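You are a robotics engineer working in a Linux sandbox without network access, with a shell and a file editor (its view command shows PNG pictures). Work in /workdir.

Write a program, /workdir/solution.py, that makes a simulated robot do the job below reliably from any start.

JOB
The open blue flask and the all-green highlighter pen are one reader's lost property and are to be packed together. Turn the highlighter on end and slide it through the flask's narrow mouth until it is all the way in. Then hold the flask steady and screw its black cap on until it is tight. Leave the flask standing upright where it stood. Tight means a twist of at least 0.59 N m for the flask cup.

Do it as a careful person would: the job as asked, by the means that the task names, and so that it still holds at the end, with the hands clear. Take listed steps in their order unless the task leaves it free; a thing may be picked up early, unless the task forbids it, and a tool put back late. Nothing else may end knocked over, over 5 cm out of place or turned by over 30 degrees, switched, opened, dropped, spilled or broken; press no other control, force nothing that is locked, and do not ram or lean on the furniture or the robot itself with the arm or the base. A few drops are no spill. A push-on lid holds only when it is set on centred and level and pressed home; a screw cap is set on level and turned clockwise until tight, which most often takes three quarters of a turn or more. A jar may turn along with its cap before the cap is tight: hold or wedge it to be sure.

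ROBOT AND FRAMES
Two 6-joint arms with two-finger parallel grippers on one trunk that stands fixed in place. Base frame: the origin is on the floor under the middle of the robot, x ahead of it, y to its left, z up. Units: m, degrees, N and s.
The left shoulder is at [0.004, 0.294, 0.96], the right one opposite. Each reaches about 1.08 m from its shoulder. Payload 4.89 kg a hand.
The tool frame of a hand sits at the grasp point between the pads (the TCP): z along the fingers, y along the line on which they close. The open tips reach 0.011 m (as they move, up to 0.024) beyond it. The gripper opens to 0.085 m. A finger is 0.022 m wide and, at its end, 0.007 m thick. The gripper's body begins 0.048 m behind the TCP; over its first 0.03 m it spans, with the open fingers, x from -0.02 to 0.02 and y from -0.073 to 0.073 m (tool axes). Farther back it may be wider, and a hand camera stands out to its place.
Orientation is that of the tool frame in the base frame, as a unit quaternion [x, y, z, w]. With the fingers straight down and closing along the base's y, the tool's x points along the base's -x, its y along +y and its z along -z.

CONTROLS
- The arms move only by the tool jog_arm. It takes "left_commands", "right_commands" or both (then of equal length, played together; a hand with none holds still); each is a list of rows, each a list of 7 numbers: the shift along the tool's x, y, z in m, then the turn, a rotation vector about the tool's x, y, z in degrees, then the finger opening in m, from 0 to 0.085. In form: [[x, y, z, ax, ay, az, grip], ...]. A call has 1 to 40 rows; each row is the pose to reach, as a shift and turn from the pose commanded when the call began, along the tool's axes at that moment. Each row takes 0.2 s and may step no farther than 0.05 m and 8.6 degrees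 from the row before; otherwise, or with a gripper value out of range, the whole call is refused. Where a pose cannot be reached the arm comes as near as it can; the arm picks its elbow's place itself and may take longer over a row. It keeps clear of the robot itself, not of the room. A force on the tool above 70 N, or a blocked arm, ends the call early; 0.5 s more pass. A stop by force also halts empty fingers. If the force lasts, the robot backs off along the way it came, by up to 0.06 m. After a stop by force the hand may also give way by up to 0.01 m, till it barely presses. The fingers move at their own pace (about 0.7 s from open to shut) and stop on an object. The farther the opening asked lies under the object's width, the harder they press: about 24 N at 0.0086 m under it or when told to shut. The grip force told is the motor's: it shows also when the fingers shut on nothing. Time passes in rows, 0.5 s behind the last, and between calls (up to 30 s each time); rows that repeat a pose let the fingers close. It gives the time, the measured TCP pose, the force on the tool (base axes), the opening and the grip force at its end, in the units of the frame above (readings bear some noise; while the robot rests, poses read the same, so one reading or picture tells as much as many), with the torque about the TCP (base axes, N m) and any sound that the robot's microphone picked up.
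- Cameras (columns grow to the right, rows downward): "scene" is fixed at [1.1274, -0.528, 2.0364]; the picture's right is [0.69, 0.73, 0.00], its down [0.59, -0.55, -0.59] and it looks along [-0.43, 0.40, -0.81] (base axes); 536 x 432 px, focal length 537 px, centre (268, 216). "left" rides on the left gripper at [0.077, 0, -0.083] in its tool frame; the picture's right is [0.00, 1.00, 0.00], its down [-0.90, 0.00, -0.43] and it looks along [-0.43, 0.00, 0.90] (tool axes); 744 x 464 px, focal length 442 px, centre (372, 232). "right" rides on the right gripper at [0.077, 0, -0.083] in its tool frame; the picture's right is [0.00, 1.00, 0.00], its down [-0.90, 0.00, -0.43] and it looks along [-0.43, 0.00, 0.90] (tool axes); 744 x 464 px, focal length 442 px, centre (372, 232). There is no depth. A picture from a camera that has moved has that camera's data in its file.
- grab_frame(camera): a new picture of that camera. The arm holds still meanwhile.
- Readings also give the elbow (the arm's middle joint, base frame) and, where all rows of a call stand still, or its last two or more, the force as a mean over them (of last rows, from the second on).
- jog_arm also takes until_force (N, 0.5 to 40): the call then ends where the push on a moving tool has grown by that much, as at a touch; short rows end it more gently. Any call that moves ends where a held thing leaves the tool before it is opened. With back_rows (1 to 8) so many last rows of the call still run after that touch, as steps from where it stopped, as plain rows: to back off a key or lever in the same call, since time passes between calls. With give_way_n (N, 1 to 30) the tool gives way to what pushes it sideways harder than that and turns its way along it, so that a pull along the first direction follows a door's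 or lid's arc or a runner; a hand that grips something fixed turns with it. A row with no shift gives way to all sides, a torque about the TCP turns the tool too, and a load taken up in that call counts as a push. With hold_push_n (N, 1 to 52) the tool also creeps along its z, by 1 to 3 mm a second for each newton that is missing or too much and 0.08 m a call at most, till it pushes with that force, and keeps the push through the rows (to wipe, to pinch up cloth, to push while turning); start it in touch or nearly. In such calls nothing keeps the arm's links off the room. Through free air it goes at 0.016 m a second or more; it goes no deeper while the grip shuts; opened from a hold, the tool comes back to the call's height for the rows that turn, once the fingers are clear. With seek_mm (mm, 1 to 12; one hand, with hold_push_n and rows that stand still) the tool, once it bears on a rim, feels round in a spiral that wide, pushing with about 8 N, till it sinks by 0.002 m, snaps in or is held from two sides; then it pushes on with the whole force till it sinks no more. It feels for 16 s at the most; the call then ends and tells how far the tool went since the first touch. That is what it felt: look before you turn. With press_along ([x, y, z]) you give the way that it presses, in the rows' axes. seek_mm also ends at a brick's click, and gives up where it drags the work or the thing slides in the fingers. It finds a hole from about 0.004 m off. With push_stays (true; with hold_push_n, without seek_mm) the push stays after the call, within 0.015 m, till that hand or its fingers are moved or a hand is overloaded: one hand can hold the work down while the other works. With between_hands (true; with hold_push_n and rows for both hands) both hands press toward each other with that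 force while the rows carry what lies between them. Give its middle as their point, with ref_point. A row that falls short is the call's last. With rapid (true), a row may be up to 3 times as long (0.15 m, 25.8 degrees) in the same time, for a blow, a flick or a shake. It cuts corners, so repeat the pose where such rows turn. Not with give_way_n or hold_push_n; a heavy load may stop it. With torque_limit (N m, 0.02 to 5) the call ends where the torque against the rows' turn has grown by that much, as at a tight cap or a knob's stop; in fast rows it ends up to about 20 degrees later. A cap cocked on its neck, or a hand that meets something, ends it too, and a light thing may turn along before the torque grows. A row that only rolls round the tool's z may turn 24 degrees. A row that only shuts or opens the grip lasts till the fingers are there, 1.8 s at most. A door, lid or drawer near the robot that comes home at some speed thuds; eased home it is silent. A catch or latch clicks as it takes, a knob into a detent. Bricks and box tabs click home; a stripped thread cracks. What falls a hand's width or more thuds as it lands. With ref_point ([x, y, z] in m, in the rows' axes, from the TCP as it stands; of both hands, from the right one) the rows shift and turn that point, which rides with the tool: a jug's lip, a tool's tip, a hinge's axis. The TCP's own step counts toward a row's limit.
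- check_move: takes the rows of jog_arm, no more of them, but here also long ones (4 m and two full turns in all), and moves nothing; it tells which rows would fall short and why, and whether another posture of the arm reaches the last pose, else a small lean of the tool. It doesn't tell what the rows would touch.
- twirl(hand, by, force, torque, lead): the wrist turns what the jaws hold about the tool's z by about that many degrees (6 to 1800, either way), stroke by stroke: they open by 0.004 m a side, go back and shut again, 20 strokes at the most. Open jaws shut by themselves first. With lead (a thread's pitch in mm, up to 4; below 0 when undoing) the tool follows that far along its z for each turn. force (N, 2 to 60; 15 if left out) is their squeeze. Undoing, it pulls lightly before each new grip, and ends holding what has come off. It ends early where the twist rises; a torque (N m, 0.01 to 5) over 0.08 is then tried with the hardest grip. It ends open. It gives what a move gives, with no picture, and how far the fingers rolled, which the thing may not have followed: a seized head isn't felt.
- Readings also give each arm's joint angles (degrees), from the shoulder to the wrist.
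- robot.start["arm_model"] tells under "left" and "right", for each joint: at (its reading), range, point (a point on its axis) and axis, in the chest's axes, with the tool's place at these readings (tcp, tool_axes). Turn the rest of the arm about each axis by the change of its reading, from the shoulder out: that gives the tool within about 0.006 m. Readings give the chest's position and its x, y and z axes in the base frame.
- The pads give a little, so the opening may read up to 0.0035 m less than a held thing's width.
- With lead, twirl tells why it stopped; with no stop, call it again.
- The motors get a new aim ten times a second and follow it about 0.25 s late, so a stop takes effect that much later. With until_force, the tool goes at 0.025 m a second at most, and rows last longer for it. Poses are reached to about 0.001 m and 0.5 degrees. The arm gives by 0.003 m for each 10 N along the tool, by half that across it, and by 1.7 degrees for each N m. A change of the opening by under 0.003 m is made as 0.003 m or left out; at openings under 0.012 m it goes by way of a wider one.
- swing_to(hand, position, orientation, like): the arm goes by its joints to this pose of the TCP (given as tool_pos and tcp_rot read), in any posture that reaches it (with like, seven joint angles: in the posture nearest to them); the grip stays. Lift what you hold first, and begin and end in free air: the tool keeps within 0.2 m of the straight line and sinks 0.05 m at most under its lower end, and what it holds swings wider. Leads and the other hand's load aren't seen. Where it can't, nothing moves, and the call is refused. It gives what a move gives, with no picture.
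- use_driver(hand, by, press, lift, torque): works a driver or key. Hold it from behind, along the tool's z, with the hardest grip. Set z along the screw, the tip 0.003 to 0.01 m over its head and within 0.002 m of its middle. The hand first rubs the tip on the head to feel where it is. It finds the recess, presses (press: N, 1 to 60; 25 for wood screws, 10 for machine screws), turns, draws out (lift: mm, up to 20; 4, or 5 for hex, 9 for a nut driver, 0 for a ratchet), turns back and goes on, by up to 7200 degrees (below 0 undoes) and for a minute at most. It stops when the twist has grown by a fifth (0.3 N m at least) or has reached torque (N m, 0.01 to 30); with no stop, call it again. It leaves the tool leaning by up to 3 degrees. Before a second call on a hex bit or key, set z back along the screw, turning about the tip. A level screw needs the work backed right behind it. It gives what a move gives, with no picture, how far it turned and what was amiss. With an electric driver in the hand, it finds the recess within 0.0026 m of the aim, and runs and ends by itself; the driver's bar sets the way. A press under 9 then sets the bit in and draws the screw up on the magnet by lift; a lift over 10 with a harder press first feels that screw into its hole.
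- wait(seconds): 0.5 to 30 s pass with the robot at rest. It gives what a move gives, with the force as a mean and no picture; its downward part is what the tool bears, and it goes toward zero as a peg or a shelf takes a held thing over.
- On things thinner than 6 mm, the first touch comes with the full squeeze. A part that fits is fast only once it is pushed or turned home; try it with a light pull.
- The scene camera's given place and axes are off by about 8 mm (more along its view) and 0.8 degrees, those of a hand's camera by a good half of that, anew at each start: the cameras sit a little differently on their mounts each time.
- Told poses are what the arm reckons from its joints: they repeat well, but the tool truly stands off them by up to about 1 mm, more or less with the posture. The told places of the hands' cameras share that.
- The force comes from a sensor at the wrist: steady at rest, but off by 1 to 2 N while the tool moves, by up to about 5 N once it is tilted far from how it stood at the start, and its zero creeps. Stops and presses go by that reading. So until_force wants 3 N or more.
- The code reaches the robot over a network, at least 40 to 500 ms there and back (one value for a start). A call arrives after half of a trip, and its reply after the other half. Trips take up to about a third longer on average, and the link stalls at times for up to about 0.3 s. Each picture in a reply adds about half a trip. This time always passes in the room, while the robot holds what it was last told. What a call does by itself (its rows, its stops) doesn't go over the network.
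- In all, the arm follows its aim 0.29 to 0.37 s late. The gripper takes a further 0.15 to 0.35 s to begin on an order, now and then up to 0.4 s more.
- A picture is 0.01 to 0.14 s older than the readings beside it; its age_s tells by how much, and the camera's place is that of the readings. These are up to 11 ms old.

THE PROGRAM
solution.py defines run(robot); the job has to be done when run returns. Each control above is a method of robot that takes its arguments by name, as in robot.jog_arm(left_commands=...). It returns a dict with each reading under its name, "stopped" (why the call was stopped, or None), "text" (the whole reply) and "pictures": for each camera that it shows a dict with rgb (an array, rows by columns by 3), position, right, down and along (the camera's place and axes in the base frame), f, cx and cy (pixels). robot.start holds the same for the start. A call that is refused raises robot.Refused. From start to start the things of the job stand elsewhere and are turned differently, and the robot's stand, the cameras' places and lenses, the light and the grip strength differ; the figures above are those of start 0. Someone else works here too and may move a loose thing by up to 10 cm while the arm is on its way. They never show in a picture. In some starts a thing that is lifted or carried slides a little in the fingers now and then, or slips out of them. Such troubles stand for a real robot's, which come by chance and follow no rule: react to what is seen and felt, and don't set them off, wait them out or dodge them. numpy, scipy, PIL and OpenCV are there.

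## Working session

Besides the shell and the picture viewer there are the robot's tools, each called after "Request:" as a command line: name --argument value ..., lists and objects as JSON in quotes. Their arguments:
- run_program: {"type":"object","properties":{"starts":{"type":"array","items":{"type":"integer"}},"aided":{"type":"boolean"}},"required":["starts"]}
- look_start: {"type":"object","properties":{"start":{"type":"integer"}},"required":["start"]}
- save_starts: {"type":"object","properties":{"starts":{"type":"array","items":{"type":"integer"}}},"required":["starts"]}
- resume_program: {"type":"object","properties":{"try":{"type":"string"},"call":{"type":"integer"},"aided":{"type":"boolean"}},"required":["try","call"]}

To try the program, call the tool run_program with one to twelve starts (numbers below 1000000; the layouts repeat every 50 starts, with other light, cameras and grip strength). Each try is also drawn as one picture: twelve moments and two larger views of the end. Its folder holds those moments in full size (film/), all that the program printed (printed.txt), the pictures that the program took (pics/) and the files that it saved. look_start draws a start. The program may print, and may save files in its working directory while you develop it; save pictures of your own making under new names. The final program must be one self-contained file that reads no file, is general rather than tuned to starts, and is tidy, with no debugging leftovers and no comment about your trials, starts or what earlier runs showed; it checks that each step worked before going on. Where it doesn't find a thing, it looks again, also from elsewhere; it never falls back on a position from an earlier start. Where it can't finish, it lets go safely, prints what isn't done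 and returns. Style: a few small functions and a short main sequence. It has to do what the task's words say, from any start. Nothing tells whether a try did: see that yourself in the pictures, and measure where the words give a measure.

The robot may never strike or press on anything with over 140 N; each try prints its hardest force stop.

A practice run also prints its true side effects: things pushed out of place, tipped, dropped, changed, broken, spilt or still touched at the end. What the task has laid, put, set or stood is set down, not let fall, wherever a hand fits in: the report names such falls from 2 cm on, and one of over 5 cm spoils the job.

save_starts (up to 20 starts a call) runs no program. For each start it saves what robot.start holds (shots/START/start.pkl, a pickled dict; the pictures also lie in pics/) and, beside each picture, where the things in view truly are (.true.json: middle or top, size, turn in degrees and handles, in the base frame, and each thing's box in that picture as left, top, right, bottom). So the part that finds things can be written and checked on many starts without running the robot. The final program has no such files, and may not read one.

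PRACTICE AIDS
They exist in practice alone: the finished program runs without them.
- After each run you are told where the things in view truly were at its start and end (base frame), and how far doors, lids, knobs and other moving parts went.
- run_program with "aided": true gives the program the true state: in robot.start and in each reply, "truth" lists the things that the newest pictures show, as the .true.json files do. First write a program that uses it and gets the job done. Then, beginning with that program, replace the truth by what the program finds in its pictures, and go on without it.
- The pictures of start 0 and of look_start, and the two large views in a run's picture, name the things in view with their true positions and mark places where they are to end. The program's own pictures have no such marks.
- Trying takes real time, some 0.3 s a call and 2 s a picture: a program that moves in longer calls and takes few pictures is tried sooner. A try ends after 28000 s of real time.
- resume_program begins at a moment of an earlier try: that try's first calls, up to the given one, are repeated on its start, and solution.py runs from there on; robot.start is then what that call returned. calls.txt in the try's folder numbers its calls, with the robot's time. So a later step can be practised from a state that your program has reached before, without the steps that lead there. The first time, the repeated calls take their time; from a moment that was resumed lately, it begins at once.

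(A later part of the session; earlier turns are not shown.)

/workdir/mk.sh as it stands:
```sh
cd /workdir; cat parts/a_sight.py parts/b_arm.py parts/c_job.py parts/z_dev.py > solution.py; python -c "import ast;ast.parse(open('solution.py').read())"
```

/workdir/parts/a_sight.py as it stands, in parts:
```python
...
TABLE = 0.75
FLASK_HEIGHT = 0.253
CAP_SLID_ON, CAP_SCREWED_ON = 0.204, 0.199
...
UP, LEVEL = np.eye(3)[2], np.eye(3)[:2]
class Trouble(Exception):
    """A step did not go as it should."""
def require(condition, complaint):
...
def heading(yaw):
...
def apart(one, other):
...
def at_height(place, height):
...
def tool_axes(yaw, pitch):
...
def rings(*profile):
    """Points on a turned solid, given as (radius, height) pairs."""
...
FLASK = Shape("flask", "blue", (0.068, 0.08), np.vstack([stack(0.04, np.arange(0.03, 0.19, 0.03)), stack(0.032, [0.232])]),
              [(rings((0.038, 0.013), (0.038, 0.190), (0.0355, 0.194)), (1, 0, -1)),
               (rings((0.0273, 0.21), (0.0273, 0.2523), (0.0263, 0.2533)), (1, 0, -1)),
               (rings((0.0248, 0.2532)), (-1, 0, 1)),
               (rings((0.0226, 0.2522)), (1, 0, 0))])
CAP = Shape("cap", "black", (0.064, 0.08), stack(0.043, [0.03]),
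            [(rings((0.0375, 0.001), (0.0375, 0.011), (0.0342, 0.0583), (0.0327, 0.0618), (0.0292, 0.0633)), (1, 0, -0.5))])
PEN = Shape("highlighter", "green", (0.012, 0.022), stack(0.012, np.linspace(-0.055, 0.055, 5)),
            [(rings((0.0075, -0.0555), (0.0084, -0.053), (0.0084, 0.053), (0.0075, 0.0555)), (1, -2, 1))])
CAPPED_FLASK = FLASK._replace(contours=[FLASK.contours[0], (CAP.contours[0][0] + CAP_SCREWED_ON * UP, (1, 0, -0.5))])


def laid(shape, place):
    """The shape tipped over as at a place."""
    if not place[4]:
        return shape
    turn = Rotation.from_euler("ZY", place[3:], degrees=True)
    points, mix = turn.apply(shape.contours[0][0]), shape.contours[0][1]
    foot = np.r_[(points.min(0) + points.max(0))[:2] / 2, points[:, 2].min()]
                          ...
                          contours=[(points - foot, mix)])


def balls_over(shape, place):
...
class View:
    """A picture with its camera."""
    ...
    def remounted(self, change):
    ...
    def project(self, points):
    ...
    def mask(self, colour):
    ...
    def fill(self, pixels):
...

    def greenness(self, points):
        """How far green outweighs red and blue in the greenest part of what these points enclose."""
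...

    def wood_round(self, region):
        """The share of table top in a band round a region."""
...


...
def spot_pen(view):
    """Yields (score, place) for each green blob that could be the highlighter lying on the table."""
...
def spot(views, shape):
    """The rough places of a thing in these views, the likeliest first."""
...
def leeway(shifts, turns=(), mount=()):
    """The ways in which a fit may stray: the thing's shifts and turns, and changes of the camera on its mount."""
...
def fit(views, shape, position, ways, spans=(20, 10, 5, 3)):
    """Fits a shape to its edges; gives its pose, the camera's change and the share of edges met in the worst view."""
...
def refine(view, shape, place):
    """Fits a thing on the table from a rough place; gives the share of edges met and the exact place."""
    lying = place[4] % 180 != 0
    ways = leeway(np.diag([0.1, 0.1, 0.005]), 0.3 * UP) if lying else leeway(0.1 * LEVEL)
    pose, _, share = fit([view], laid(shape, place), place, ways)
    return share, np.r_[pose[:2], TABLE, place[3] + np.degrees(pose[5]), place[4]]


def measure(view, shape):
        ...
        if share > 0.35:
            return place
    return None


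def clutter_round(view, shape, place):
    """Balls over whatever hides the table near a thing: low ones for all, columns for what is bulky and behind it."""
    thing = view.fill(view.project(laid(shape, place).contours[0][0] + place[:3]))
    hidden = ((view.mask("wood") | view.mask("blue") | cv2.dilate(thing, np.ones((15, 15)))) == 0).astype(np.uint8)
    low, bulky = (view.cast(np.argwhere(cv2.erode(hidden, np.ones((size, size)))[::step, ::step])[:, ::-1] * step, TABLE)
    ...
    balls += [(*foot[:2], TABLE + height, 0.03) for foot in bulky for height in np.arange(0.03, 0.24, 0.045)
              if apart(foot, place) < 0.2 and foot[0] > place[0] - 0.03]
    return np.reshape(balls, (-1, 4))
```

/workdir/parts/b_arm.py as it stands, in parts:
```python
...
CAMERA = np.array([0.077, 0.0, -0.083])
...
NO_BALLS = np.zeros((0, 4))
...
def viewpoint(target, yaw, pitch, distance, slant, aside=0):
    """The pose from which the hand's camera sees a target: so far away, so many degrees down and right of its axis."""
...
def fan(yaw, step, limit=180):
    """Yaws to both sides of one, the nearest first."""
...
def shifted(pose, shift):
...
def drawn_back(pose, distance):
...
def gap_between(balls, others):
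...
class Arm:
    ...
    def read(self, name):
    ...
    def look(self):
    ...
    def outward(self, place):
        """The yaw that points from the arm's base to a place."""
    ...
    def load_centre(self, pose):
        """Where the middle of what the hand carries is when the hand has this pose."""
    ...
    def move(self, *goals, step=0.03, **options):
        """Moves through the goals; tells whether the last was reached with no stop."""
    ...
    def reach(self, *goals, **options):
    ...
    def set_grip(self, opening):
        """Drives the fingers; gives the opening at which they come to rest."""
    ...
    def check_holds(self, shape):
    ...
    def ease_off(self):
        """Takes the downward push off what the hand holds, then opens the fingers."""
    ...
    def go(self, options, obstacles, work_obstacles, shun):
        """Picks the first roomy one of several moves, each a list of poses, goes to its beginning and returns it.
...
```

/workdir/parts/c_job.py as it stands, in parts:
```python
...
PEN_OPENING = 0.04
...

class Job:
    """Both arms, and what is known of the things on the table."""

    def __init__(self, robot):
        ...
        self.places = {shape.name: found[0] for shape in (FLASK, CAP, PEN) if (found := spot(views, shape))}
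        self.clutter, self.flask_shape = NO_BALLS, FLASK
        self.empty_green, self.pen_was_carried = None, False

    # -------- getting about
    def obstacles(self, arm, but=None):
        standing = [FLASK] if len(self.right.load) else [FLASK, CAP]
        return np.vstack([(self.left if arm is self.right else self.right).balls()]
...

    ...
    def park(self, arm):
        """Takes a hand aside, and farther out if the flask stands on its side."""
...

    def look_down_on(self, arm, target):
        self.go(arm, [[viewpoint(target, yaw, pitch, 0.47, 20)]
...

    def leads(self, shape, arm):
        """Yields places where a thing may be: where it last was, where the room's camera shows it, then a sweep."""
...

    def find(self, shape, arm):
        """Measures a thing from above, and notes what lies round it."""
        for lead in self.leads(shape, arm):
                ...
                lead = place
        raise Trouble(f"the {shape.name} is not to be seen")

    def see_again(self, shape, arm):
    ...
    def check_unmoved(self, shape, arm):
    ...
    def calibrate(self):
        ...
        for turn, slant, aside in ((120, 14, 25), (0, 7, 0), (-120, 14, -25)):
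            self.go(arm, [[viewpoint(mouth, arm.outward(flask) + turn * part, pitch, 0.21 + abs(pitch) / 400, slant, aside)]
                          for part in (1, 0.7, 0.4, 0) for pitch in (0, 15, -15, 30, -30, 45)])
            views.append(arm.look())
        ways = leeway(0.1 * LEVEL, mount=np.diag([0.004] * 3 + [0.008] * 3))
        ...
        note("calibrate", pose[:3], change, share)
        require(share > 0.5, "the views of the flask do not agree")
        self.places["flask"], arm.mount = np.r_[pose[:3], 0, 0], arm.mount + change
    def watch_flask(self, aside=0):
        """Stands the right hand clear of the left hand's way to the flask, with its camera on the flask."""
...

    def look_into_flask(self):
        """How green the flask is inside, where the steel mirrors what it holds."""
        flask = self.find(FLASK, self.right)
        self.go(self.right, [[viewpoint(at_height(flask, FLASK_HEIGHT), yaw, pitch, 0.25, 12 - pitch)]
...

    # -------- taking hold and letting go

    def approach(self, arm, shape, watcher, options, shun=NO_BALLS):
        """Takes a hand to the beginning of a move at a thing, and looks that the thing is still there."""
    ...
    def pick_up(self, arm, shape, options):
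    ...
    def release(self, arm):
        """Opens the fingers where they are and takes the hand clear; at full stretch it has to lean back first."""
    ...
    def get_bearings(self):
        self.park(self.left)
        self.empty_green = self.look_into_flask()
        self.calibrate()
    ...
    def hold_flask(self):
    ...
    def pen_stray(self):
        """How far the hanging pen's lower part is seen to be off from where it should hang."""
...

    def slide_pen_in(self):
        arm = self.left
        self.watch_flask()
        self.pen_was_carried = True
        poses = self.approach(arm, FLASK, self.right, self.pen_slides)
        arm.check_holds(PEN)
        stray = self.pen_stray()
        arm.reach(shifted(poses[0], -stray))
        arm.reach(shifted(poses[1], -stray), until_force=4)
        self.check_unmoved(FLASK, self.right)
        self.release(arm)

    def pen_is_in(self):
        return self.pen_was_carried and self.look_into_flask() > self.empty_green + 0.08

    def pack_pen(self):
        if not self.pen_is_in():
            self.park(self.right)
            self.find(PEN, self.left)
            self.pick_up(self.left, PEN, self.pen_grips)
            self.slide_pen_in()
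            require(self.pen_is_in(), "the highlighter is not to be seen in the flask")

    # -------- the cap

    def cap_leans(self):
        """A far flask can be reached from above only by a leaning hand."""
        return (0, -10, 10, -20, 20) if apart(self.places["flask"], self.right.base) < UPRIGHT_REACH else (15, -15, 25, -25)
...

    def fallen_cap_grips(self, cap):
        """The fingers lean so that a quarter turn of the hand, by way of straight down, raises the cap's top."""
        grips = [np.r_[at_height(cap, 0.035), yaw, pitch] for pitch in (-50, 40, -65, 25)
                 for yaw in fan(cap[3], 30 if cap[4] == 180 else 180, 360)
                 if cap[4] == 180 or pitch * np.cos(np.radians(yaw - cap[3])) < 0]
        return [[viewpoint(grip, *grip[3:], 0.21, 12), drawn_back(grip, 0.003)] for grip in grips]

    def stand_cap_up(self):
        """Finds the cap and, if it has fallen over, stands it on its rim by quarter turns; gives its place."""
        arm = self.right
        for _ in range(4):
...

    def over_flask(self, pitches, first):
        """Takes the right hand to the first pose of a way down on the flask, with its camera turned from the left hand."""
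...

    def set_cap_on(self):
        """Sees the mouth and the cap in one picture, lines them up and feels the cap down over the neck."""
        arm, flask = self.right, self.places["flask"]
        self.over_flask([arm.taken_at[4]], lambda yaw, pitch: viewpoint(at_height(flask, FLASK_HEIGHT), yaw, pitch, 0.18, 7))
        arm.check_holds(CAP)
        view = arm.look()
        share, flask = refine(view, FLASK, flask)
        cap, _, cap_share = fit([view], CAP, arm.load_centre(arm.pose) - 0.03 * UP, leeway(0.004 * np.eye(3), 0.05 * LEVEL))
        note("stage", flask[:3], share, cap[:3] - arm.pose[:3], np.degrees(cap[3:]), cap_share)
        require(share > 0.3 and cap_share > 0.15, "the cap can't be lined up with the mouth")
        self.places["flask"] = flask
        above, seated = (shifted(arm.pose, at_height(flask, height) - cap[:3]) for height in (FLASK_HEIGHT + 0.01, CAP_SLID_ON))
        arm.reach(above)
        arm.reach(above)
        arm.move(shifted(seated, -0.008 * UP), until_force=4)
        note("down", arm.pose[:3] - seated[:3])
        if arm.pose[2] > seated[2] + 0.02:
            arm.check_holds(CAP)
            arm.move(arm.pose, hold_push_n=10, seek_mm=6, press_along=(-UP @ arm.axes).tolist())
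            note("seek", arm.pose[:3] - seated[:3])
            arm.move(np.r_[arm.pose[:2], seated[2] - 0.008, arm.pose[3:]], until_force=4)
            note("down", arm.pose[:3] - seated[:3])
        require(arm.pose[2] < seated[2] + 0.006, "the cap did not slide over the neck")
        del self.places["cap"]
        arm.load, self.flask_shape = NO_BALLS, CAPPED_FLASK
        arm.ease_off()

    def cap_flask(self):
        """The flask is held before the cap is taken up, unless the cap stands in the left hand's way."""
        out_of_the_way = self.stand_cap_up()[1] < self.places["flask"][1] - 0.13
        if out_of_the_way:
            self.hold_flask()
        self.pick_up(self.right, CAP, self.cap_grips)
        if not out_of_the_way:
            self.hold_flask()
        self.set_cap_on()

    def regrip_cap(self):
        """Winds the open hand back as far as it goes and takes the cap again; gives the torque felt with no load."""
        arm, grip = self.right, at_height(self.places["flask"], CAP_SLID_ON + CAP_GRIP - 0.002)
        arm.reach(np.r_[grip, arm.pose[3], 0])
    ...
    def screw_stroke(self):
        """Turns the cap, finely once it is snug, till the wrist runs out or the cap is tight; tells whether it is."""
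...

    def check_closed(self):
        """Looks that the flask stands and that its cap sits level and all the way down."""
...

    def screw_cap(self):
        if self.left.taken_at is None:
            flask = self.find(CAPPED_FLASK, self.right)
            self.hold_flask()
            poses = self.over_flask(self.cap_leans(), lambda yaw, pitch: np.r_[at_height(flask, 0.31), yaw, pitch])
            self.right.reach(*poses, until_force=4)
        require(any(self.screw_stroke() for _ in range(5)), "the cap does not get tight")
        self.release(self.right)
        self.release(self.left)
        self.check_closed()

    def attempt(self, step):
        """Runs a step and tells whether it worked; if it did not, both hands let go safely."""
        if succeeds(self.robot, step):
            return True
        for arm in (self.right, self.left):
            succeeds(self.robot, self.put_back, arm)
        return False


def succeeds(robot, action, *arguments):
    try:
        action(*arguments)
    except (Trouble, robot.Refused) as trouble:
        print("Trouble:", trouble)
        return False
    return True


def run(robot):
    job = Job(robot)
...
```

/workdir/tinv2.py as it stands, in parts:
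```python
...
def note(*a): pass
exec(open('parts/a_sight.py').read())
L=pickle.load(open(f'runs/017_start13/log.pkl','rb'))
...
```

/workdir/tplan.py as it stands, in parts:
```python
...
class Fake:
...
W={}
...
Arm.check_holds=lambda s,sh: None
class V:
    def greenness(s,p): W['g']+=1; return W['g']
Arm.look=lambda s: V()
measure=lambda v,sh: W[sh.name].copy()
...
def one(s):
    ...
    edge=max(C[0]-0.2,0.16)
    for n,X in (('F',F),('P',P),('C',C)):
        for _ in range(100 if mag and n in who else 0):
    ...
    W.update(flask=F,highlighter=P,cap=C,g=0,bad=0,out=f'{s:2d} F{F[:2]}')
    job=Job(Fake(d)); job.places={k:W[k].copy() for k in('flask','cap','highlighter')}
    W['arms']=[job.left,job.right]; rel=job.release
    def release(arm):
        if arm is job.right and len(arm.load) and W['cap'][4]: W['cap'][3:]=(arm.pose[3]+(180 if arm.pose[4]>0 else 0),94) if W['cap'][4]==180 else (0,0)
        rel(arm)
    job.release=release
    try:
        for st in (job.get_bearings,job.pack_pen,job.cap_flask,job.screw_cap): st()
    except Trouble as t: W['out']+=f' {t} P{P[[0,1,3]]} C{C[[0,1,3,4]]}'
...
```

```bash
cd /workdir && cp -r parts old/parts_v2 && python - <<'E'
import re
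def sub(f,a,b):
    s=open(f).read(); assert s.count(a)==1,(f,a,s.count(a)); open(f,'w').write(s.replace(a,b))
def cut(f,a,b,new):
    s=open(f).read(); i=s.index(a); j=s.index(b,i); open(f,'w').write(s[:i]+new+s[j:])
A,B,C='parts/a_sight.py','parts/b_arm.py','parts/c_job.py'
sub(A,'''CAP_SCREWED_ON * UP, (1, 0, -0.5))])
''','''CAP_SCREWED_ON * UP, (1, 0, -0.5))])
UPTURNED_CAP = CAP._replace(contours=[(rings((0.0375, 0.055), (0.0375, 0.065)), (1, 0, -0.5)),
                                      (rings((0.03, 0.066)), (-0.4, 0, 1))])
''')
sub(A,'''    if not place[4]:
        return shape
''','''    if place[4] in (0, 180):
        return UPTURNED_CAP if place[4] else shape
''')
cut(A,'    def greenness','    def wood_round','')
sub(A,'''    lying = place[4] % 180 != 0
    ways = leeway(np.diag([0.1, 0.1, 0.005]), 0.3 * UP) if lying else leeway(0.1 * LEVEL)
''','''    ways = leeway(np.diag([0.1, 0.1, 0.005]), 0.3 * UP * (place[4] != 180)) if place[4] else leeway(0.1 * LEVEL)
''')
s=open(A).read()
s+='''

def bare_spots(view, place):
    """Places near the cap, the nearest first, where the table is bare for a hand's width round."""
    bare = view.mask("wood") | view.fill(view.project(rings((0.052, 0), (0.052, 0.075)) + place[:3]))
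    bare[[0, -1]], bare[:, [0, -1]] = 0, 0
    spots = [place[:3]] + [place[:3] + far * heading(yaw) for far in (0.08, 0.16) for yaw in range(0, 360, 45)]
    shares = [bare[view.fill(view.project(rings((0.07, 0)) + spot)) > 0] for spot in spots]
    return [spot for spot, share in zip(spots, shares) if share.size and share.mean() > 0.99] or spots[:1]
'''
open(A,'w').write(s)

sub(C,'''        self.clutter, self.flask_shape = NO_BALLS, FLASK
        self.empty_green, self.pen_was_carried = None, False
''','''        self.clutter, self.flask_shape, self.last_over_mouth = NO_BALLS, FLASK, None
''')
cut(C,'    def look_down_on','    def leads','''    def flask_hides(self, target, pose):
        sight = np.linspace(pose[:3] + tool_axes(*pose[3:]) @ CAMERA, target, 12)
        return "flask" in self.places and gap_between(np.c_[sight, np.linspace(0, 0.05, 12)],
                                                      balls_over(FLASK, self.places["flask"])) < 0

    def look_down_on(self, arm, target):
        poses = [viewpoint(target, yaw, pitch, 0.47, 20) for pitch in (0, 20, -20) for yaw in fan(arm.outward(target), 45)]
        self.go(arm, [[pose] for pose in poses if not self.flask_hides(target, pose)] or [[pose] for pose in poses])
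        return arm.look()

''')
sub(C,'''    def find(self, shape, arm):
        """Measures a thing from above, and notes what lies round it."""''','''    def search(self, shape, arm):
        """Measures a thing from above and notes what lies round it; gives its place, or None."""''')
sub(C,'''        raise Trouble(f"the {shape.name} is not to be seen")
''','''        return None

    def find(self, shape, arm):
        place = self.search(shape, arm)
        require(place is not None, f"the {shape.name} is not to be seen")
        return place
''')
sub(C,'''            self.go(arm, [[viewpoint(mouth, arm.outward(flask) + turn * part, pitch, 0.21 + abs(pitch) / 400, slant, aside)]
                          for part in (1, 0.7, 0.4, 0) for pitch in (0, 15, -15, 30, -30, 45)])''','''            self.go(arm, [[viewpoint(mouth, arm.outward(flask) + turn * part, pitch,
                                     0.21 + abs(pitch) / 400, slant + max(pitch, 0) / 2.5, aside)]
                          for part in (1, 0.7, 0.4, 0) for pitch in (0, 15, -15, 30, -30, 45)])''')
sub(C,'require(share > 0.5, "the views','require(share > 0.4, "the views')
cut(C,'    def look_into_flask','    # -------- taking hold','''    def cap_is_on(self, height):
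        """Whether the flask is seen to stand with its cap level and down at this height."""
        self.watch_flask()
        view = self.right.look()
        share, flask = refine(view, CAPPED_FLASK, self.places["flask"])
        cap, _, cap_share = fit([view], CAP, at_height(flask, height), leeway(0.01 * UP, 0.05 * LEVEL))
        note("cap_is_on", share, flask, cap[2] - TABLE, np.degrees(cap[3:]), cap_share)
        return min(share, cap_share) > 0.25 and cap[2] < TABLE + height + 0.003 and np.linalg.norm(cap[3:]) < 0.05

''')
sub(C,'self.empty_green = self.look_into_flask()','self.find(FLASK, self.right)')
cut(C,'    def slide_pen_in','    # -------- the cap','''    def slide_pen_in(self):
        arm = self.left
        self.watch_flask()
        poses = self.approach(arm, FLASK, self.right, self.pen_slides)
        self.last_over_mouth = PEN
        arm.check_holds(PEN)
        stray = self.pen_stray()
        arm.reach(shifted(poses[0], -stray))
        arm.reach(shifted(poses[1], -stray), until_force=4)
        self.check_unmoved(FLASK, self.right)
        arm.set_grip(PEN_OPENING)
        require(arm.reply.get("heard"), "the highlighter was not heard to land in the flask")
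        self.release(arm)
        require(not spot([self.right.look()], PEN), "the highlighter seems to lie beside the flask")

    def pack_pen(self):
        """A pen that left the fingers over the mouth and is nowhere on the table is in the flask."""
        self.park(self.right)
        if self.search(PEN, self.left) is None:
            require(self.last_over_mouth is PEN, "the highlighter is not to be seen")
            self.park(self.left)
        else:
            self.last_over_mouth = None
            self.pick_up(self.left, PEN, self.pen_grips)
            self.slide_pen_in()

''')
cut(C,'    def fallen_cap_grips','    def over_flask','''    def fallen_cap_grips(self, cap):
        """Leaning fingers can give the cap a quarter turn; nearly upright ones can only shift it to a better place."""
        grips = [np.r_[at_height(cap, 0.035), yaw, pitch] for pitch in (-50, 40, -65, 25, 15, -15)
                 for yaw in fan(cap[3], 30 if cap[4] == 180 else 180, 360)]
        return [([viewpoint(grip, *grip[3:], 0.21, 12), drawn_back(grip, 0.003)]) for grip in grips]

    def stand_cap_up(self):
        pass

''')
cut(C,'    def set_cap_on','    def regrip_cap','''    def set_cap_on(self):
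        """Sees the mouth from close by, lines the cap up with it and feels the cap down over the neck."""
        arm, mouth = self.right, at_height(self.places["flask"], FLASK_HEIGHT)
        self.last_over_mouth = CAP
        self.over_flask([arm.taken_at[4]], lambda yaw, pitch: viewpoint(mouth, yaw, pitch, 0.18, 7))
        arm.check_holds(CAP)
        share, flask = refine(arm.look(), FLASK, self.places["flask"])
        note("stage", flask[:3], share)
        require(share > 0.3, "the flask's mouth is not to be seen")
        self.places["flask"] = flask
        rim = arm.load_centre(arm.pose) - 0.03 * UP
        above, low = (shifted(arm.pose, at_height(flask, height) - rim) for height in (FLASK_HEIGHT + 0.03, CAP_SLID_ON - 0.008))
        arm.reach(above)
        arm.reach(above)
        arm.move(low, until_force=4)
        note("down", arm.pose[:3] - low[:3])
        if arm.pose[2] > low[2] + 0.035:
            arm.check_holds(CAP)
            arm.move(arm.pose, hold_push_n=10, seek_mm=6, press_along=(-UP @ arm.axes).tolist())
            note("seek", arm.pose[:3] - low[:3])
            arm.move(np.r_[arm.pose[:2], low[2], arm.pose[3:]], until_force=4)
            note("down", arm.pose[:3] - low[:3])
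        arm.check_holds(CAP)
        require(arm.pose[2] < low[2] + 0.035, "the cap did not slide over the neck")
        arm.load, self.flask_shape = NO_BALLS, CAPPED_FLASK
        arm.ease_off()

    def cap_flask(self):
        """The flask is held before the cap is taken up, unless the cap stands in the left hand's way."""
        if self.flask_shape is CAPPED_FLASK:
            return
        out_of_the_way = self.stand_cap_up()[1] < self.places["flask"][1] - 0.13
        if out_of_the_way:
            self.hold_flask()
        self.pick_up(self.right, CAP, self.cap_grips)
        if not out_of_the_way:
            self.hold_flask()
        self.set_cap_on()

''')
sub(C,'standing = [FLASK] if len(self.right.load) else [FLASK, CAP]','standing = [FLASK] if len(self.right.load) or self.flask_shape is CAPPED_FLASK else [FLASK, CAP]')
cut(C,'    def check_closed','def succeeds','''    def screw_cap(self):
        if self.left.taken_at is None:
            self.hold_flask()
            over = at_height(self.places["flask"], 0.31)
            self.right.reach(*self.over_flask(self.cap_leans(), lambda yaw, pitch: np.r_[over, yaw, pitch]), until_force=4)
        require(any(self.screw_stroke() for _ in range(5)), "the cap does not get tight")
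        self.release(self.right)
        self.release(self.left)
        require(self.cap_is_on(CAP_SCREWED_ON), "the cap is not seen to sit right")
        self.park(self.right)

    # -------- setbacks

    def take_stock(self):
        """Finds the flask anew. A cap that slipped over the mouth may have dropped into place."""
        if self.last_over_mouth is CAP and self.cap_is_on(CAP_SLID_ON):
            self.flask_shape = CAPPED_FLASK
        self.find(self.flask_shape, self.right)

    def attempt(self, step):
        """Runs a step and tells whether it worked; if it did not, both hands let go safely."""
        if succeeds(self.robot, step):
            return True
        for arm in (self.right, self.left):
            succeeds(self.robot, self.put_back, arm)
        succeeds(self.robot, self.take_stock)
        return False


''')
E
grep -n "def fallen_cap_grips" -A12 parts/c_job.py | head -20
```

```text
262:    def fallen_cap_grips(self, cap):
263-        """Leaning fingers can give the cap a quarter turn; nearly upright ones can only shift it to a better place."""
264-        grips = [np.r_[at_height(cap, 0.035), yaw, pitch] for pitch in (-50, 40, -65, 25, 15, -15)
265-                 for yaw in fan(cap[3], 30 if cap[4] == 180 else 180, 360)]
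266-        return [([viewpoint(grip, *grip[3:], 0.21, 12), drawn_back(grip, 0.003)]) for grip in grips]
267-
268-    def stand_cap_up(self):
269-        pass
270-
271-    def over_flask(self, pitches, first):
272-        """Takes the right hand to the first pose of a way down on the flask, with its camera turned from the left hand."""
273-        flask = self.places["flask"]
274-        yaws = sorted(fan(self.right.outward(flask), 20), key=lambda yaw: abs(yaw - self.left.pose[3] - 30))
```

```bash
cd /workdir && python - <<'E'
def sub(f,a,b):
    s=open(f).read(); assert s.count(a)==1,(f,a,s.count(a)); open(f,'w').write(s.replace(a,b))
def cut(f,a,b,new):
    s=open(f).read(); i=s.index(a); j=s.index(b,i); open(f,'w').write(s[:i]+new+s[j:])
A,B,C='parts/a_sight.py','parts/b_arm.py','parts/c_job.py'
sub(A,'apart(foot, place) < 0.2 and','apart(foot, place) < 0.35 and')
cut(C,'    def fallen_cap_grips','    def over_flask','''    def fallen_cap_grips(self, cap, may_shift):
        """Grips for a quarter turn come first; others serve only to shift the cap to a better place."""
        slants = [(yaw, pitch) for pitch in (-50, 40, -65, 25, 15, -15)
                  for yaw in fan(cap[3], 30 if cap[4] == 180 else 180, 360)]
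        turning = [slant for slant in slants if raising_turn(cap, *slant)]
        shifting = [slant for slant in slants if may_shift and not raising_turn(cap, *slant)]
        grips = [np.r_[at_height(cap, 0.035), slant] for slant in turning + shifting]
        return [[viewpoint(grip, *grip[3:], 0.21, 12), drawn_back(grip, 0.003)] for grip in grips]

    def turn_cap(self, may_shift):
        """Takes the fallen cap and sets it down again so that it can be taken anew; tells whether it was turned."""
        arm = self.right
        spots = bare_spots(arm.look(), self.places["cap"])
        self.pick_up(arm, CAP, lambda cap: self.fallen_cap_grips(cap, may_shift))
        cap, (yaw, pitch) = self.places["cap"], arm.pose[3:]
        turn = raising_turn(cap, yaw, pitch)
        next_pitch = -turn / 2 if turn else -45 * np.sign(np.cos(np.radians(yaw - cap[3])))
        downs = [np.r_[at_height(spot, 0.03), way, pitch + turn] for spot in spots for way in fan(yaw, 45, 360)]
        options = [[shifted(down, 0.06 * UP), down, drawn_back(down, 0.07), np.r_[down[:4], next_pitch]] for down in downs]
        down = self.go(arm, options, "cap", self.clutter)[1]
        arm.move(down, until_force=3)
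        cap[:2] = down[:2]
        self.release(arm)
        return turn != 0

    def stand_cap_up(self):
        """Finds the cap and, if it has fallen over, stands it on its rim by quarter turns; gives its place."""
        turned = True
        for _ in range(5):
            cap = self.find(CAP, self.right)
            if cap[4] == 0:
                return cap
            turned = self.turn_cap(may_shift=turned)
        raise Trouble("the cap does not stand")

''')
sub(C,'''class Job:''','''def raising_turn(cap, yaw, pitch):
    """The quarter turn of a hand's pitch that raises a fallen cap's top, or 0 if the table is in the way of it."""
    turn = 90 * np.sign(-pitch if cap[4] == 180 else np.cos(np.radians(yaw - cap[3])))
    return turn if abs(pitch + turn) < 68 else 0


class Job:''')
T='tplan.py'
sub(T,'''class V:
    def greenness(s,p): W['g']+=1; return W['g']
''','''class V: pass
spot=lambda *a: []
def bare_spots(v,place):
    sp=[place[:3]] + [place[:3] + far * heading(yaw) for far in (0.08, 0.16) for yaw in range(0, 360, 45)]
    return [q for q in sp if W['edge']+0.07<q[0]<W['edge']+0.4 and apart(q,W['flask'])>0.13] or sp[:1]
Job.cap_is_on=lambda s,h: (s.watch_flask(),True)[1]
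''')
sub(T,"    for n,X in (('F',F)","    W['edge']=edge\n    for n,X in (('F',F)")
cut(T,"        if arm is job.right and len(arm.load)","        rel(arm)","""        if arm is job.right and len(arm.load) and W['cap'][4]:
            c=W['cap']; y0,p0=arm.taken_at[3:]; turn=arm.pose[4]-p0; c[:2]=arm.pose[:2]
            if abs(turn)<5: c[3]+=arm.pose[3]-y0
            else: c[3:]=(arm.pose[3]+(0 if turn>0 else 180),94) if c[4]==180 else (0,0)
""")
sub(T,"job=Job(Fake(d));","d['heard']='thud'; job=Job(Fake(d));")
E
sh mk.sh; export OMP_NUM_THREADS=1; time python tplan.py 0 0 G; time python tplan.py 1 0.1 CS;
```

```text
37 F[0.43 0.32] c alibrat(-7,15,gap10) pack_pen(22,-20) slide_pe(-32,70) hold_fla(-73,70,hub) cap_flas(105,15) set_cap_(-78,15,gap18)
real	0m39.704s
user	1m13.744s
sys	0m0.340s

real	1m4.254s
user	2m3.937s
sys	0m0.582s
```

```bash
cd /workdir && export OMP_NUM_THREADS=1; python tplan.py 2 0.1 CU; python tplan.py 3 0.17 CS; python tplan.py 4 0.17 CUA 13 0 37
```

```text
 4 F[ 0.33 -0.15]  pack_pen(-57,-20) slide_pe(0,70) turn_cap(-50,-50) turn_cap(FAIL) the right hand finds no clear way P[  0.38   0.39 112.31] C[  0.21  -0.27   0.   180.  ]
 1 F[ 0.3  -0.03]  pack_pen(23,-20) slide_pe(16,70) turn_cap(FAIL) the right hand finds no clear way P[  0.23   0.2  153.67] C[  0.23  -0.1  318.38  94.  ]
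26 F[ 0.77 -0.28]  pack_pen(13,-20) slide_pe(-0,70) turn_cap(FAIL) the right hand finds no clear way P[0.69 0.38 9.93] C[  0.93  -0.4  313.26  94.  ]
28 F[ 0.71 -0.16]  pack_pen(-36,-20) slide_pe(0,70) turn_cap(-86,40) turn_cap(97,40) turn_cap(FAIL) the right hand finds no clear way P[  0.72   0.38 -41.29] C[  0.92  -0.42 457.15  94.  ]
35 F[ 0.85 -0.05] ,gap24) slide_pe(0,70) turn_cap(-106,-50) turn_cap(-70,-50,gap22) turn_cap(101,-50) turn_cap(110,40) !move-0@reach/go cap_flas(0,15) hold_fla(0,70) set_cap_(-19,15,gap18)
44 F[ 0.77 -0.26]  pack_pen(-26,-20) slide_pe(0,70) turn_cap(4,40) turn_cap(4,40) turn_cap(FAIL) the right hand finds no clear way P[  0.67   0.37 -32.33] C[  0.68  -0.56 350.87  94.  ]
13 F[ 0.72 -0.15]  turn_cap(-158,-50) turn_cap(71,40,hub) turn_cap(74,40) turn_cap(71,40) turn_cap(-111,25,hub) turn_cap(-109,-65,gap22) hold_fla(17,70) cap_flas(0,0) set_cap_(-19,0,gap18)
 0 F[ 0.73 -0.1 ]  pack_pen(41,-20) slide_pe(0,70) turn_cap(-130,-50) turn_cap(-39,40) turn_cap(142,25) turn_cap(-90,-65,gap22) hold_fla(17,70) cap_flas(0,0) set_cap_(-19,0,gap18)
37 F[0.43 0.32] c ) pack_pen(76,-20) slide_pe(-32,70) turn_cap(-43,-50) turn_cap(81,40) turn_cap(-101,25) turn_cap(-99,-65,gap22) hold_fla(-73,70,hub) cap_flas(0,15) set_cap_(-78,15,gap18)
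```

Request:
resume_program --try "017_start13" --call 1 --aided true

```text
start 13: the program ran to its end; ended at 535 s after 276 calls; force stops 0; side effects: none; picture: runs/018_start13/film.png
truly, at the start (base frame, m): highlighter middle [0.79, 0.34, 0.758], turned -51.0 degrees; vacuum flask middle [0.719, -0.147, 0.876], turned 82.0 degrees
truly, at the end (base frame, m): vacuum flask middle [0.72, -0.146, 0.876], turned 77.0 degrees
Trouble: the left hand was stopped short
Trouble: the highlighter seems to lie beside the flask
Trouble: the right hand was stopped short
Done: the highlighter is in the flask and the cap is tight.
```

```bash
cd /workdir && grep -v " turn " runs/018_start13/notes.txt | cut -c1-150 | sed -n '36,125p'
```

```text
[65|132] go left approach [  0.768   0.207   0.876 -91.424 -20.   ]
[66|132] measure highlighter [ 0.7691  0.2414  0.75   88.2681 90.    ] 0.7083
[68|138] unmoved highlighter 0.5583 [0.0001 0.0013 0.     0.0349 0.    ]
[69|140]   T held highlighter [ 2.76   -0.0687 21.2004] tilt 20 pitch -19.9 z 0.759
[69|140] grasp highlighter 0.0159
[70|142]   T held highlighter [ 2.3596  0.1178 25.6593] tilt 19 pitch -20.0 z 0.814
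[72|147] go right watch_flask [ 0.719 -0.352  1.2   90.    30.   ]
[74|151]   T held highlighter [ 0.733  -0.4973 28.0811] tilt 40 pitch 9.8 z 1.082
[75|154] go left approach [  0.704  -0.135   1.128 -40.707  70.129]
[76|154] measure flask [ 0.7193 -0.1462  0.75    0.      0.    ] 0.7229
[77|154] hang [ 4.9379 -3.293   0.3317] [-4.11   -4.7638  0.    ] 0.6667
[80|162] unmoved flask 0.6542 [-0. -0.  0.  0.  0.]
[81|164] HEARD thud
[81|164]   T MOVED highlighter [ 0.718 -0.147  0.819] yaw -70.0 tilt 89 from [ 0.716 -0.145  1.016] L [0.6962, -0.1278, 1.0262] R [0.7197, -0.3518, 1.
[86|176] go left park [0.42 0.5  1.18 0.   0.  ]
[88|178] TROUBLE the highlighter seems to lie beside the flask
[92|187] go right park [ 0.42 -0.5   1.18  0.    0.  ]
[97|196] go left park [0.42 0.5  1.18 0.   0.  ]
[100|203] go right look_down_on [ 0.642 -0.178  1.232 22.554  0.   ]
[101|203] measure flask [ 0.7194 -0.1473  0.75    0.      0.    ] 0.7708
[103|208] go right park [ 0.42 -0.5   1.18  0.    0.  ]
[105|212] go left look_down_on [  0.688   0.262   1.109 -14.137   0.   ]
[108|217] go left park [0.42 0.5  1.18 0.   0.  ]
[111|223] go left look_down_on [  0.302   0.069   1.109 -55.376   0.   ]
[114|227] go left look_down_on [  0.63    0.046   1.109 -33.275   0.   ]
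[117|232] go left look_down_on [ 0.617  0.359  1.109 -6.242  0.   ]
[120|237] go left look_down_on [  0.269   0.37    1.109 -13.57    0.   ]
[123|240] go left look_down_on [ 0.374  0.565  1.109 24.775  0.   ]
[127|249] go left look_down_on [  0.454  -0.18    1.109 -56.706   0.   ]
[131|256] go left park [0.42 0.5  1.18 0.   0.  ]
[133|258] go right park [ 0.42 -0.5   1.18  0.    0.  ]
[136|263] go right look_down_on [ 0.748 -0.318  1.139  8.401  0.   ]
[137|263] measure cap [ 0.8205 -0.3004  0.75    0.      0.    ] 1.0
[139|268] go right watch_flask [ 0.536 -0.325  1.172 90.    30.   ]
[140|268] measure flask [ 0.7198 -0.1465  0.75    0.      0.    ] 0.6979
[144|279] go left approach [  0.639  -0.108   0.911 -25.647  70.   ]
[145|279] measure flask [ 0.7199 -0.1465  0.75    0.      0.    ] 0.7021
[147|284] unmoved flask 0.6771 [ 0. -0.  0.  0.  0.]
[148|287] grasp flask 0.0732
[152|296] go right approach [ 0.819 -0.301  0.892  8.939  0.   ]
[153|296] measure cap [ 0.8203 -0.3003  0.75    0.      0.    ] 0.8417
[155|302] unmoved cap 0.225 [ 0.0002 -0.0004  0.      0.      0.    ]
[156|305]   T held flask cup [-0.3459  0.2585  1.3977] tilt 0 pitch -0.1 z 0.783
[156|305] grasp cap 0.0728
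[159|310] STOP stopped in row 9 (right hand): the held thing left the tool; the commanded 
[159|310] HEARD thud
[159|310]   T MOVED flask cup [ 0.823 -0.301  0.786] yaw -93.0 tilt 0 from [ 0.82  -0.3    0.842] L [0.7148, -0.1446, 0.8802] R [0.8194, -0.3003, 1.08
[159|310] TROUBLE the right hand was stopped short
[160|312]   T MOVED flask cup [ 0.823 -0.3    0.783] yaw -92.0 tilt 0 from [ 0.823 -0.301  0.786] L [0.7148, -0.1446, 0.8802] R [0.8197, -0.3003, 1.15
[165|323] go right park [ 0.42 -0.5   1.18  0.    0.  ]
[171|339] go left park [0.42 0.5  1.18 0.   0.  ]
[174|346] go right watch_flask [ 0.72  -0.351  1.2   90.    30.   ]
[175|346] cap_is_on 0.4625 [ 0.719  -0.1462  0.75    0.      0.    ] 0.2052 [-0.0202 -0.0334  0.    ] 0.1667
[177|350] go right look_down_on [ 0.643 -0.179  1.232 22.514  0.   ]
[178|350] measure flask [ 0.7191 -0.1472  0.75    0.      0.    ] 0.7688
[180|354] go right look_down_on [ 0.738 -0.313  1.139  8.944  0.   ]
[181|354] measure cap [ 0.8236 -0.3005  0.75    0.      0.    ] 0.9833
[183|359] go right watch_flask [ 0.536 -0.325  1.172 90.    30.   ]
[184|359] measure flask [ 0.7195 -0.1464  0.75    0.      0.    ] 0.7042
[188|370] go left approach [  0.639  -0.108   0.911 -25.657  70.   ]
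[189|370] measure flask [ 0.7195 -0.1463  0.75    0.      0.    ] 0.6979
[191|375] unmoved flask 0.6729 [-0.  0.  0.  0.  0.]
[192|378] grasp flask 0.0732
[196|386] go right approach [ 0.822 -0.301  0.892  8.898  0.   ]
[197|386] measure cap [ 0.8236 -0.3005  0.75    0.      0.    ] 0.8333
[199|393] unmoved cap 0.2083 [-0.0002  0.0001  0.      0.      0.    ]
[200|395]   T held flask cup [ 0.3073 -0.0603  1.3007] tilt 0 pitch -0.2 z 0.783
[200|395] grasp cap 0.0724
[203|402] go right over_flask [ 0.775 -0.144  1.098  2.535 -0.202]
[204|402] stage [ 0.7192 -0.1471  0.75  ] 0.7104
[207|410] STOP stopped in row 4 (right hand): the force on the tool changed by as much as 
[207|410]   T MOVED highlighter [ 0.718 -0.149  0.819] yaw -36.0 tilt 89 from [ 0.718 -0.147  0.819] L [0.7146, -0.1443, 0.8799] R [0.7187, -0.1465, 0
[207|410] down [-0.0003 -0.0001  0.0069]
[214|426]   T held flask cup [-1.2459 -0.2209  0.1975] tilt 0 pitch -0.1 z 0.986
[244|476]   T held flask cup [-1.0515  0.2499  3.8068] tilt 0 pitch 0.3 z 0.983
[250|484]   T held flask cup [-1.4813 -0.2951  2.0022] tilt 0 pitch 0.1 z 0.982
[251|485]   T held flask cup [-1.2472 -0.3656 -0.401 ] tilt 0 pitch -0.1 z 0.982
[256|492]   T MOVED highlighter [ 0.719 -0.147  0.819] yaw -64.0 tilt 90 from [ 0.718 -0.149  0.819] L [0.7154, -0.1431, 0.8801] R [0.72, -0.1465, 0.9
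[264|508] go right park [ 0.42 -0.5   1.18  0.    0.  ]
[270|523] go left park [0.42 0.5  1.18 0.   0.  ]
[273|530] go right watch_flask [ 0.719 -0.351  1.2   90.    30.   ]
[274|530] cap_is_on 0.6875 [ 0.7197 -0.146   0.75    0.      0.    ] 0.1989 [-0.0169 -0.0347  0.    ] 0.6167
[276|535] go right park [ 0.42 -0.5   1.18  0.    0.  ]
```

View /workdir/runs/018_start13/film.png

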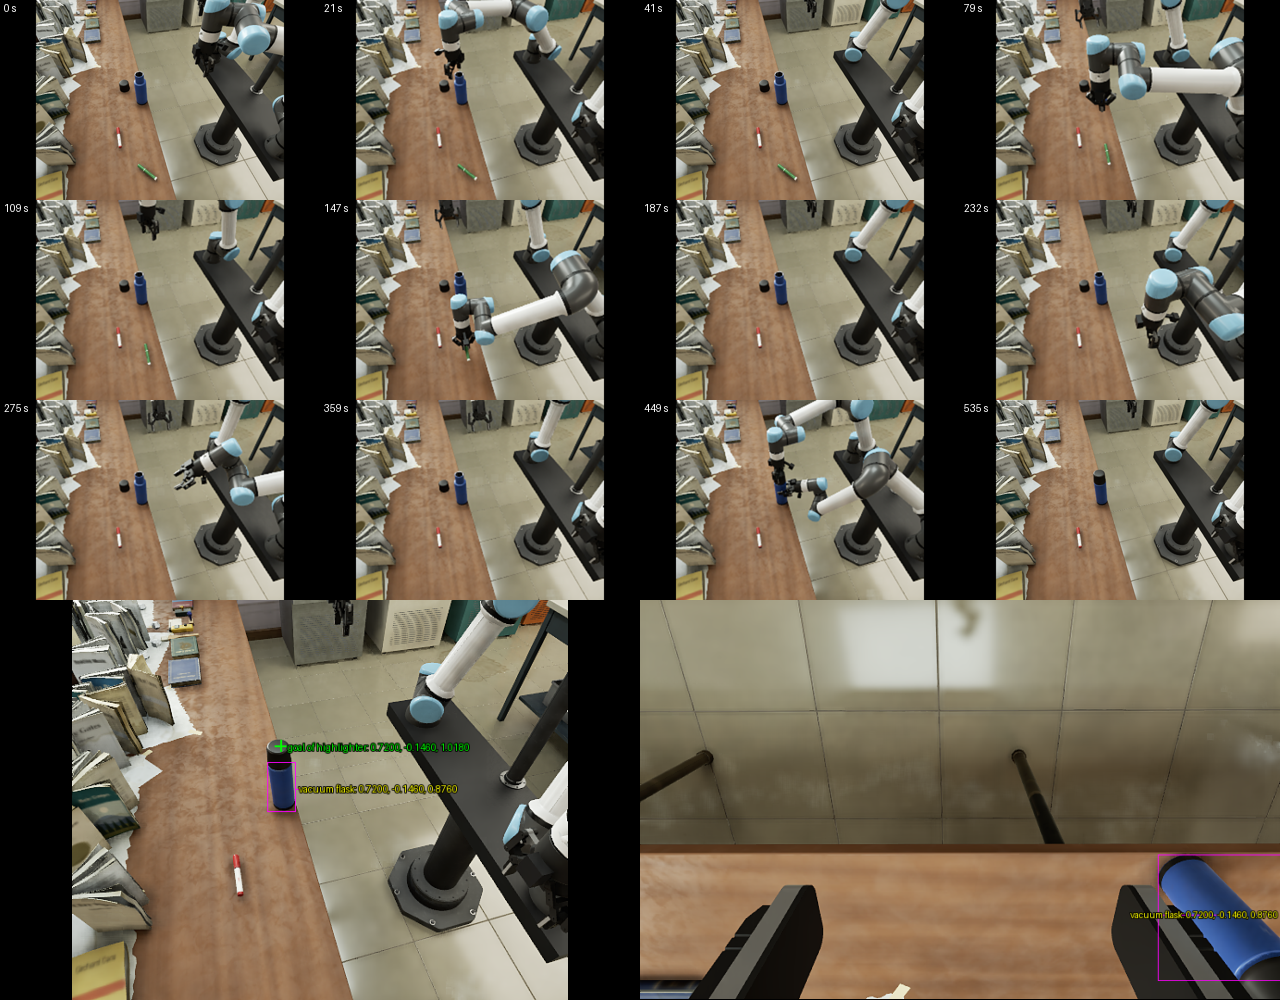

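```bash
cd /workdir && cat > tchk.py <<'E'
import pickle,glob,sys,numpy as np
from multiprocessing import Pool
np.set_printoptions(precision=2,suppress=True,linewidth=200)
def note(*a): pass
exec(open('parts/a_sight.py').read())
def one(d):
    out=[]
    try: L=pickle.load(open(d+'/log.pkl','rb'))
    except: return out
    inside=False; F=None
    for l in L:
        T={t['name']:np.array(t['centre']) for t in l['truth'] or []}
        if 'vacuum flask' in T: F=np.r_[T['vacuum flask'][:2],TABLE,0,0]
        v=View(l['pic'])
        if l['cam']=='right' and l['mount'] is not None: v=v.remounted(l['mount'])
        if inside:
            sp=spot([v],PEN)
            if sp: out.append(f"{d} {l['tag']} {l['cam']} PEN? {[ (round(s,2),p[:2],round(refine(v,PEN,p)[0],2)) for s,p in spot_pen(v) if s>0.45]} F{F[:2]}")
        if l['tag'].endswith('slide_pen_in/check_unmoved'): inside=True
        if ('hold_flask/see_again' in l['tag'] or 'slide_pen_in/approach' in l['tag'] or l['tag'].endswith('slide_pen_in')) and F is not None:
            s,f=refine(v,CAPPED_FLASK,F); c,_,cs=fit([v],CAP,at_height(f,CAP_SLID_ON),leeway(0.01*UP,0.05*LEVEL))
            if cs>0.17: out.append(f'{d} uncapped {s:.2f} {cs:.2f}')
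    return out
with Pool(4) as p:
    for o in p.map(one,sorted(sum((glob.glob(f'runs/{a}*') for a in sys.argv[1:]),[]))):
        for x in o: print(x)
E
OMP_NUM_THREADS=1 python tchk.py 016 017 018 | cut -c1-200| head -40
cat > mk.sh <<'E'
cd /workdir; cat parts/a_sight.py parts/b_arm.py parts/c_job.py parts/z_dev.py > solution.py; for a in "$@"; do echo "$a" >> solution.py; done; python -c "import ast;ast.parse(open('solution.py').read())"
E
sh mk.sh "Job.pack_pen = lambda s: None"
```

```text
runs/016_start0 uncapped 0.45 0.20
runs/016_start7 uncapped 0.45 0.19
runs/017_start12 232 screw_cap/check_closed/see_again right PEN? [(np.float64(0.76), array([0.15, 0.76]), np.float64(0.41))] F[ 0.62 -0.05]
runs/017_start12 233 succeeds/screw_cap/check_closed right PEN? [(np.float64(0.64), array([0.15, 0.76]), np.float64(0.48))] F[ 0.62 -0.05]
runs/017_start13 98 cap_flask/hold_flask/see_again right PEN? [(np.float64(0.56), array([0.45, 0.43]), np.float64(0.49))] F[ 0.72 -0.15]
runs/017_start14 127 find/leads/look_down_on left PEN? [(np.float64(0.52), array([ 0.84, -0.11]), np.float64(0.45))] F[ 0.29 -0.12]
runs/017_start14 uncapped 0.44 0.21
runs/017_start15 uncapped 0.45 0.20
runs/017_start17 uncapped 0.45 0.18
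runs/017_start22 uncapped 0.45 0.18
runs/017_start24 uncapped 0.46 0.19
runs/017_start35 uncapped 0.45 0.23
runs/017_start45 uncapped 0.45 0.24
runs/017_start45 134 pack_pen/find/leads scene PEN? [(np.float64(0.55), array([0.47, 0.87]), np.float64(0.72))] F[0.77 0.08]
runs/017_start45 184 pack_pen/find/leads scene PEN? [(np.float64(0.54), array([0.47, 0.88]), np.float64(0.72))] F[0.77 0.08]
runs/017_start45 234 pack_pen/find/leads scene PEN? [(np.float64(0.53), array([0.47, 0.88]), np.float64(0.72))] F[0.77 0.08]
runs/018_start13 88 succeeds/pack_pen/slide_pen_in right PEN? [(np.float64(0.51), array([0.54, 0.44]), np.float64(0.68))] F[ 0.72 -0.15]
runs/018_start13 140 cap_flask/hold_flask/see_again right PEN? [(np.float64(0.52), array([0.45, 0.43]), np.float64(0.58))] F[ 0.72 -0.15]
runs/018_start13 175 succeeds/take_stock/cap_is_on right PEN? [(np.float64(0.56), array([0.54, 0.44]), np.float64(0.65))] F[ 0.72 -0.15]
runs/018_start13 184 cap_flask/hold_flask/see_again right PEN? [(np.float64(0.56), array([0.45, 0.43]), np.float64(0.45))] F[ 0.72 -0.15]
runs/018_start13 274 succeeds/screw_cap/cap_is_on right PEN? [(np.float64(0.5), array([0.54, 0.44]), np.float64(0.67))] F[ 0.72 -0.15]
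```

Request:
resume_program --try "017_start13" --call 129 --aided true

```text
start 13: the program ran to its end; ended at 581 s after 164 calls; force stops 0; side effects: none; picture: runs/019_start13/film.png
truly, at the start (base frame, m): highlighter middle [0.79, 0.34, 0.758], turned -51.0 degrees; vacuum flask middle [0.719, -0.147, 0.876], turned 82.0 degrees
truly, at the end (base frame, m): highlighter middle [0.717, -0.148, 0.819], turned -124.0 degrees; vacuum flask middle [0.719, -0.147, 0.876], turned 82.0 degrees
Trouble: the cap has been moved
Trouble: the cap has been moved
Trouble: the cap has been moved
Trouble: the cap has been moved
Trouble: the cap has been moved
Trouble: the cap has been moved
Not done: setting the cap on; screwing the cap tight
```

```bash
cd /workdir && grep -v " turn " runs/019_start13/notes.txt | cut -c1-150 | head -24; python - <<'E'
import pickle
from PIL import Image
L=pickle.load(open('runs/019_start13/log.pkl','rb'))
ims=[l for l in L if 'check_unmoved' in l['tag'] or 'see_again' in l['tag']][:2]
L=pickle.load(open('runs/018_start13/log.pkl','rb'))
ims+=[l for l in L if l['tag'].startswith('88 ')]
L=pickle.load(open('runs/017_start14/log.pkl','rb'))
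ims+=[l for l in L if l['tag'].startswith('127 ')]
W=Image.new('RGB',(1488,928))
for i,l in enumerate(ims[:4]): W.paste(Image.fromarray(l['pic']['rgb']),((i%2)*744,(i//2)*464))
W.save('m.png')
E
```

```text
[0|264]   T at highlighter [ 0.717 -0.148  0.819] yaw -124.0 tilt 90
[0|264]   T at vacuum flask [ 0.719 -0.147  0.876] yaw 82.0 tilt 0
[2|266] go left park [0.42 0.5  1.18 0.   0.  ]
[4|268] go right park [ 0.42 -0.5   1.18  0.    0.  ]
[7|274] go right look_down_on [ 0.652 -0.157  1.232 23.943  0.   ]
[8|274] measure flask [ 0.7197 -0.1445  0.75    0.      0.    ] 0.5521
[10|280]   T at flask cup [ 0.863 -0.15   0.783] yaw 62.0 tilt 180
[10|280]   T at marker pen [0.908 0.1   0.759] yaw -90.0 tilt 0
[10|280] go right calibrate [  0.749  -0.055   1.105 142.668   0.   ]
[13|285] go right calibrate [ 0.767 -0.125  1.128 22.668  0.   ]
[16|291] go right calibrate [  0.804  -0.187   1.105 -97.332   0.   ]
[17|291] calibrate [ 0.7191 -0.1471  0.75  ] [-0.0019 -0.0029  0.0091 -0.0028 -0.0033  0.0026] 0.7292
[19|297] go right park [ 0.42 -0.5   1.18  0.    0.  ]
[22|303] go right look_down_on [ 0.791 -0.187  1.139 17.665  0.   ]
[23|303] measure cap [  0.8635  -0.1503   0.75     0.     180.    ] 0.9667
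[27|311] go right approach [ 0.864 -0.203  0.9   90.    40.   ]
[28|311] measure cap [  0.8637  -0.1513   0.75     0.     180.    ] 0.7708
[30|318] unmoved cap 0.0 [0. 0. 0. 0. 0.]
[30|318] TROUBLE the cap has been moved
[35|331] go right park [ 0.42 -0.5   1.18  0.    0.  ]
[40|339] go left park [0.42 0.5  1.18 0.   0.  ]
[43|346] go right look_down_on [ 0.642 -0.179  1.232 22.49   0.   ]
[44|346] measure flask [ 0.7192 -0.1474  0.75    0.      0.    ] 0.7625
[46|350] go right look_down_on [ 0.784 -0.178  1.139 18.486  0.   ]
```

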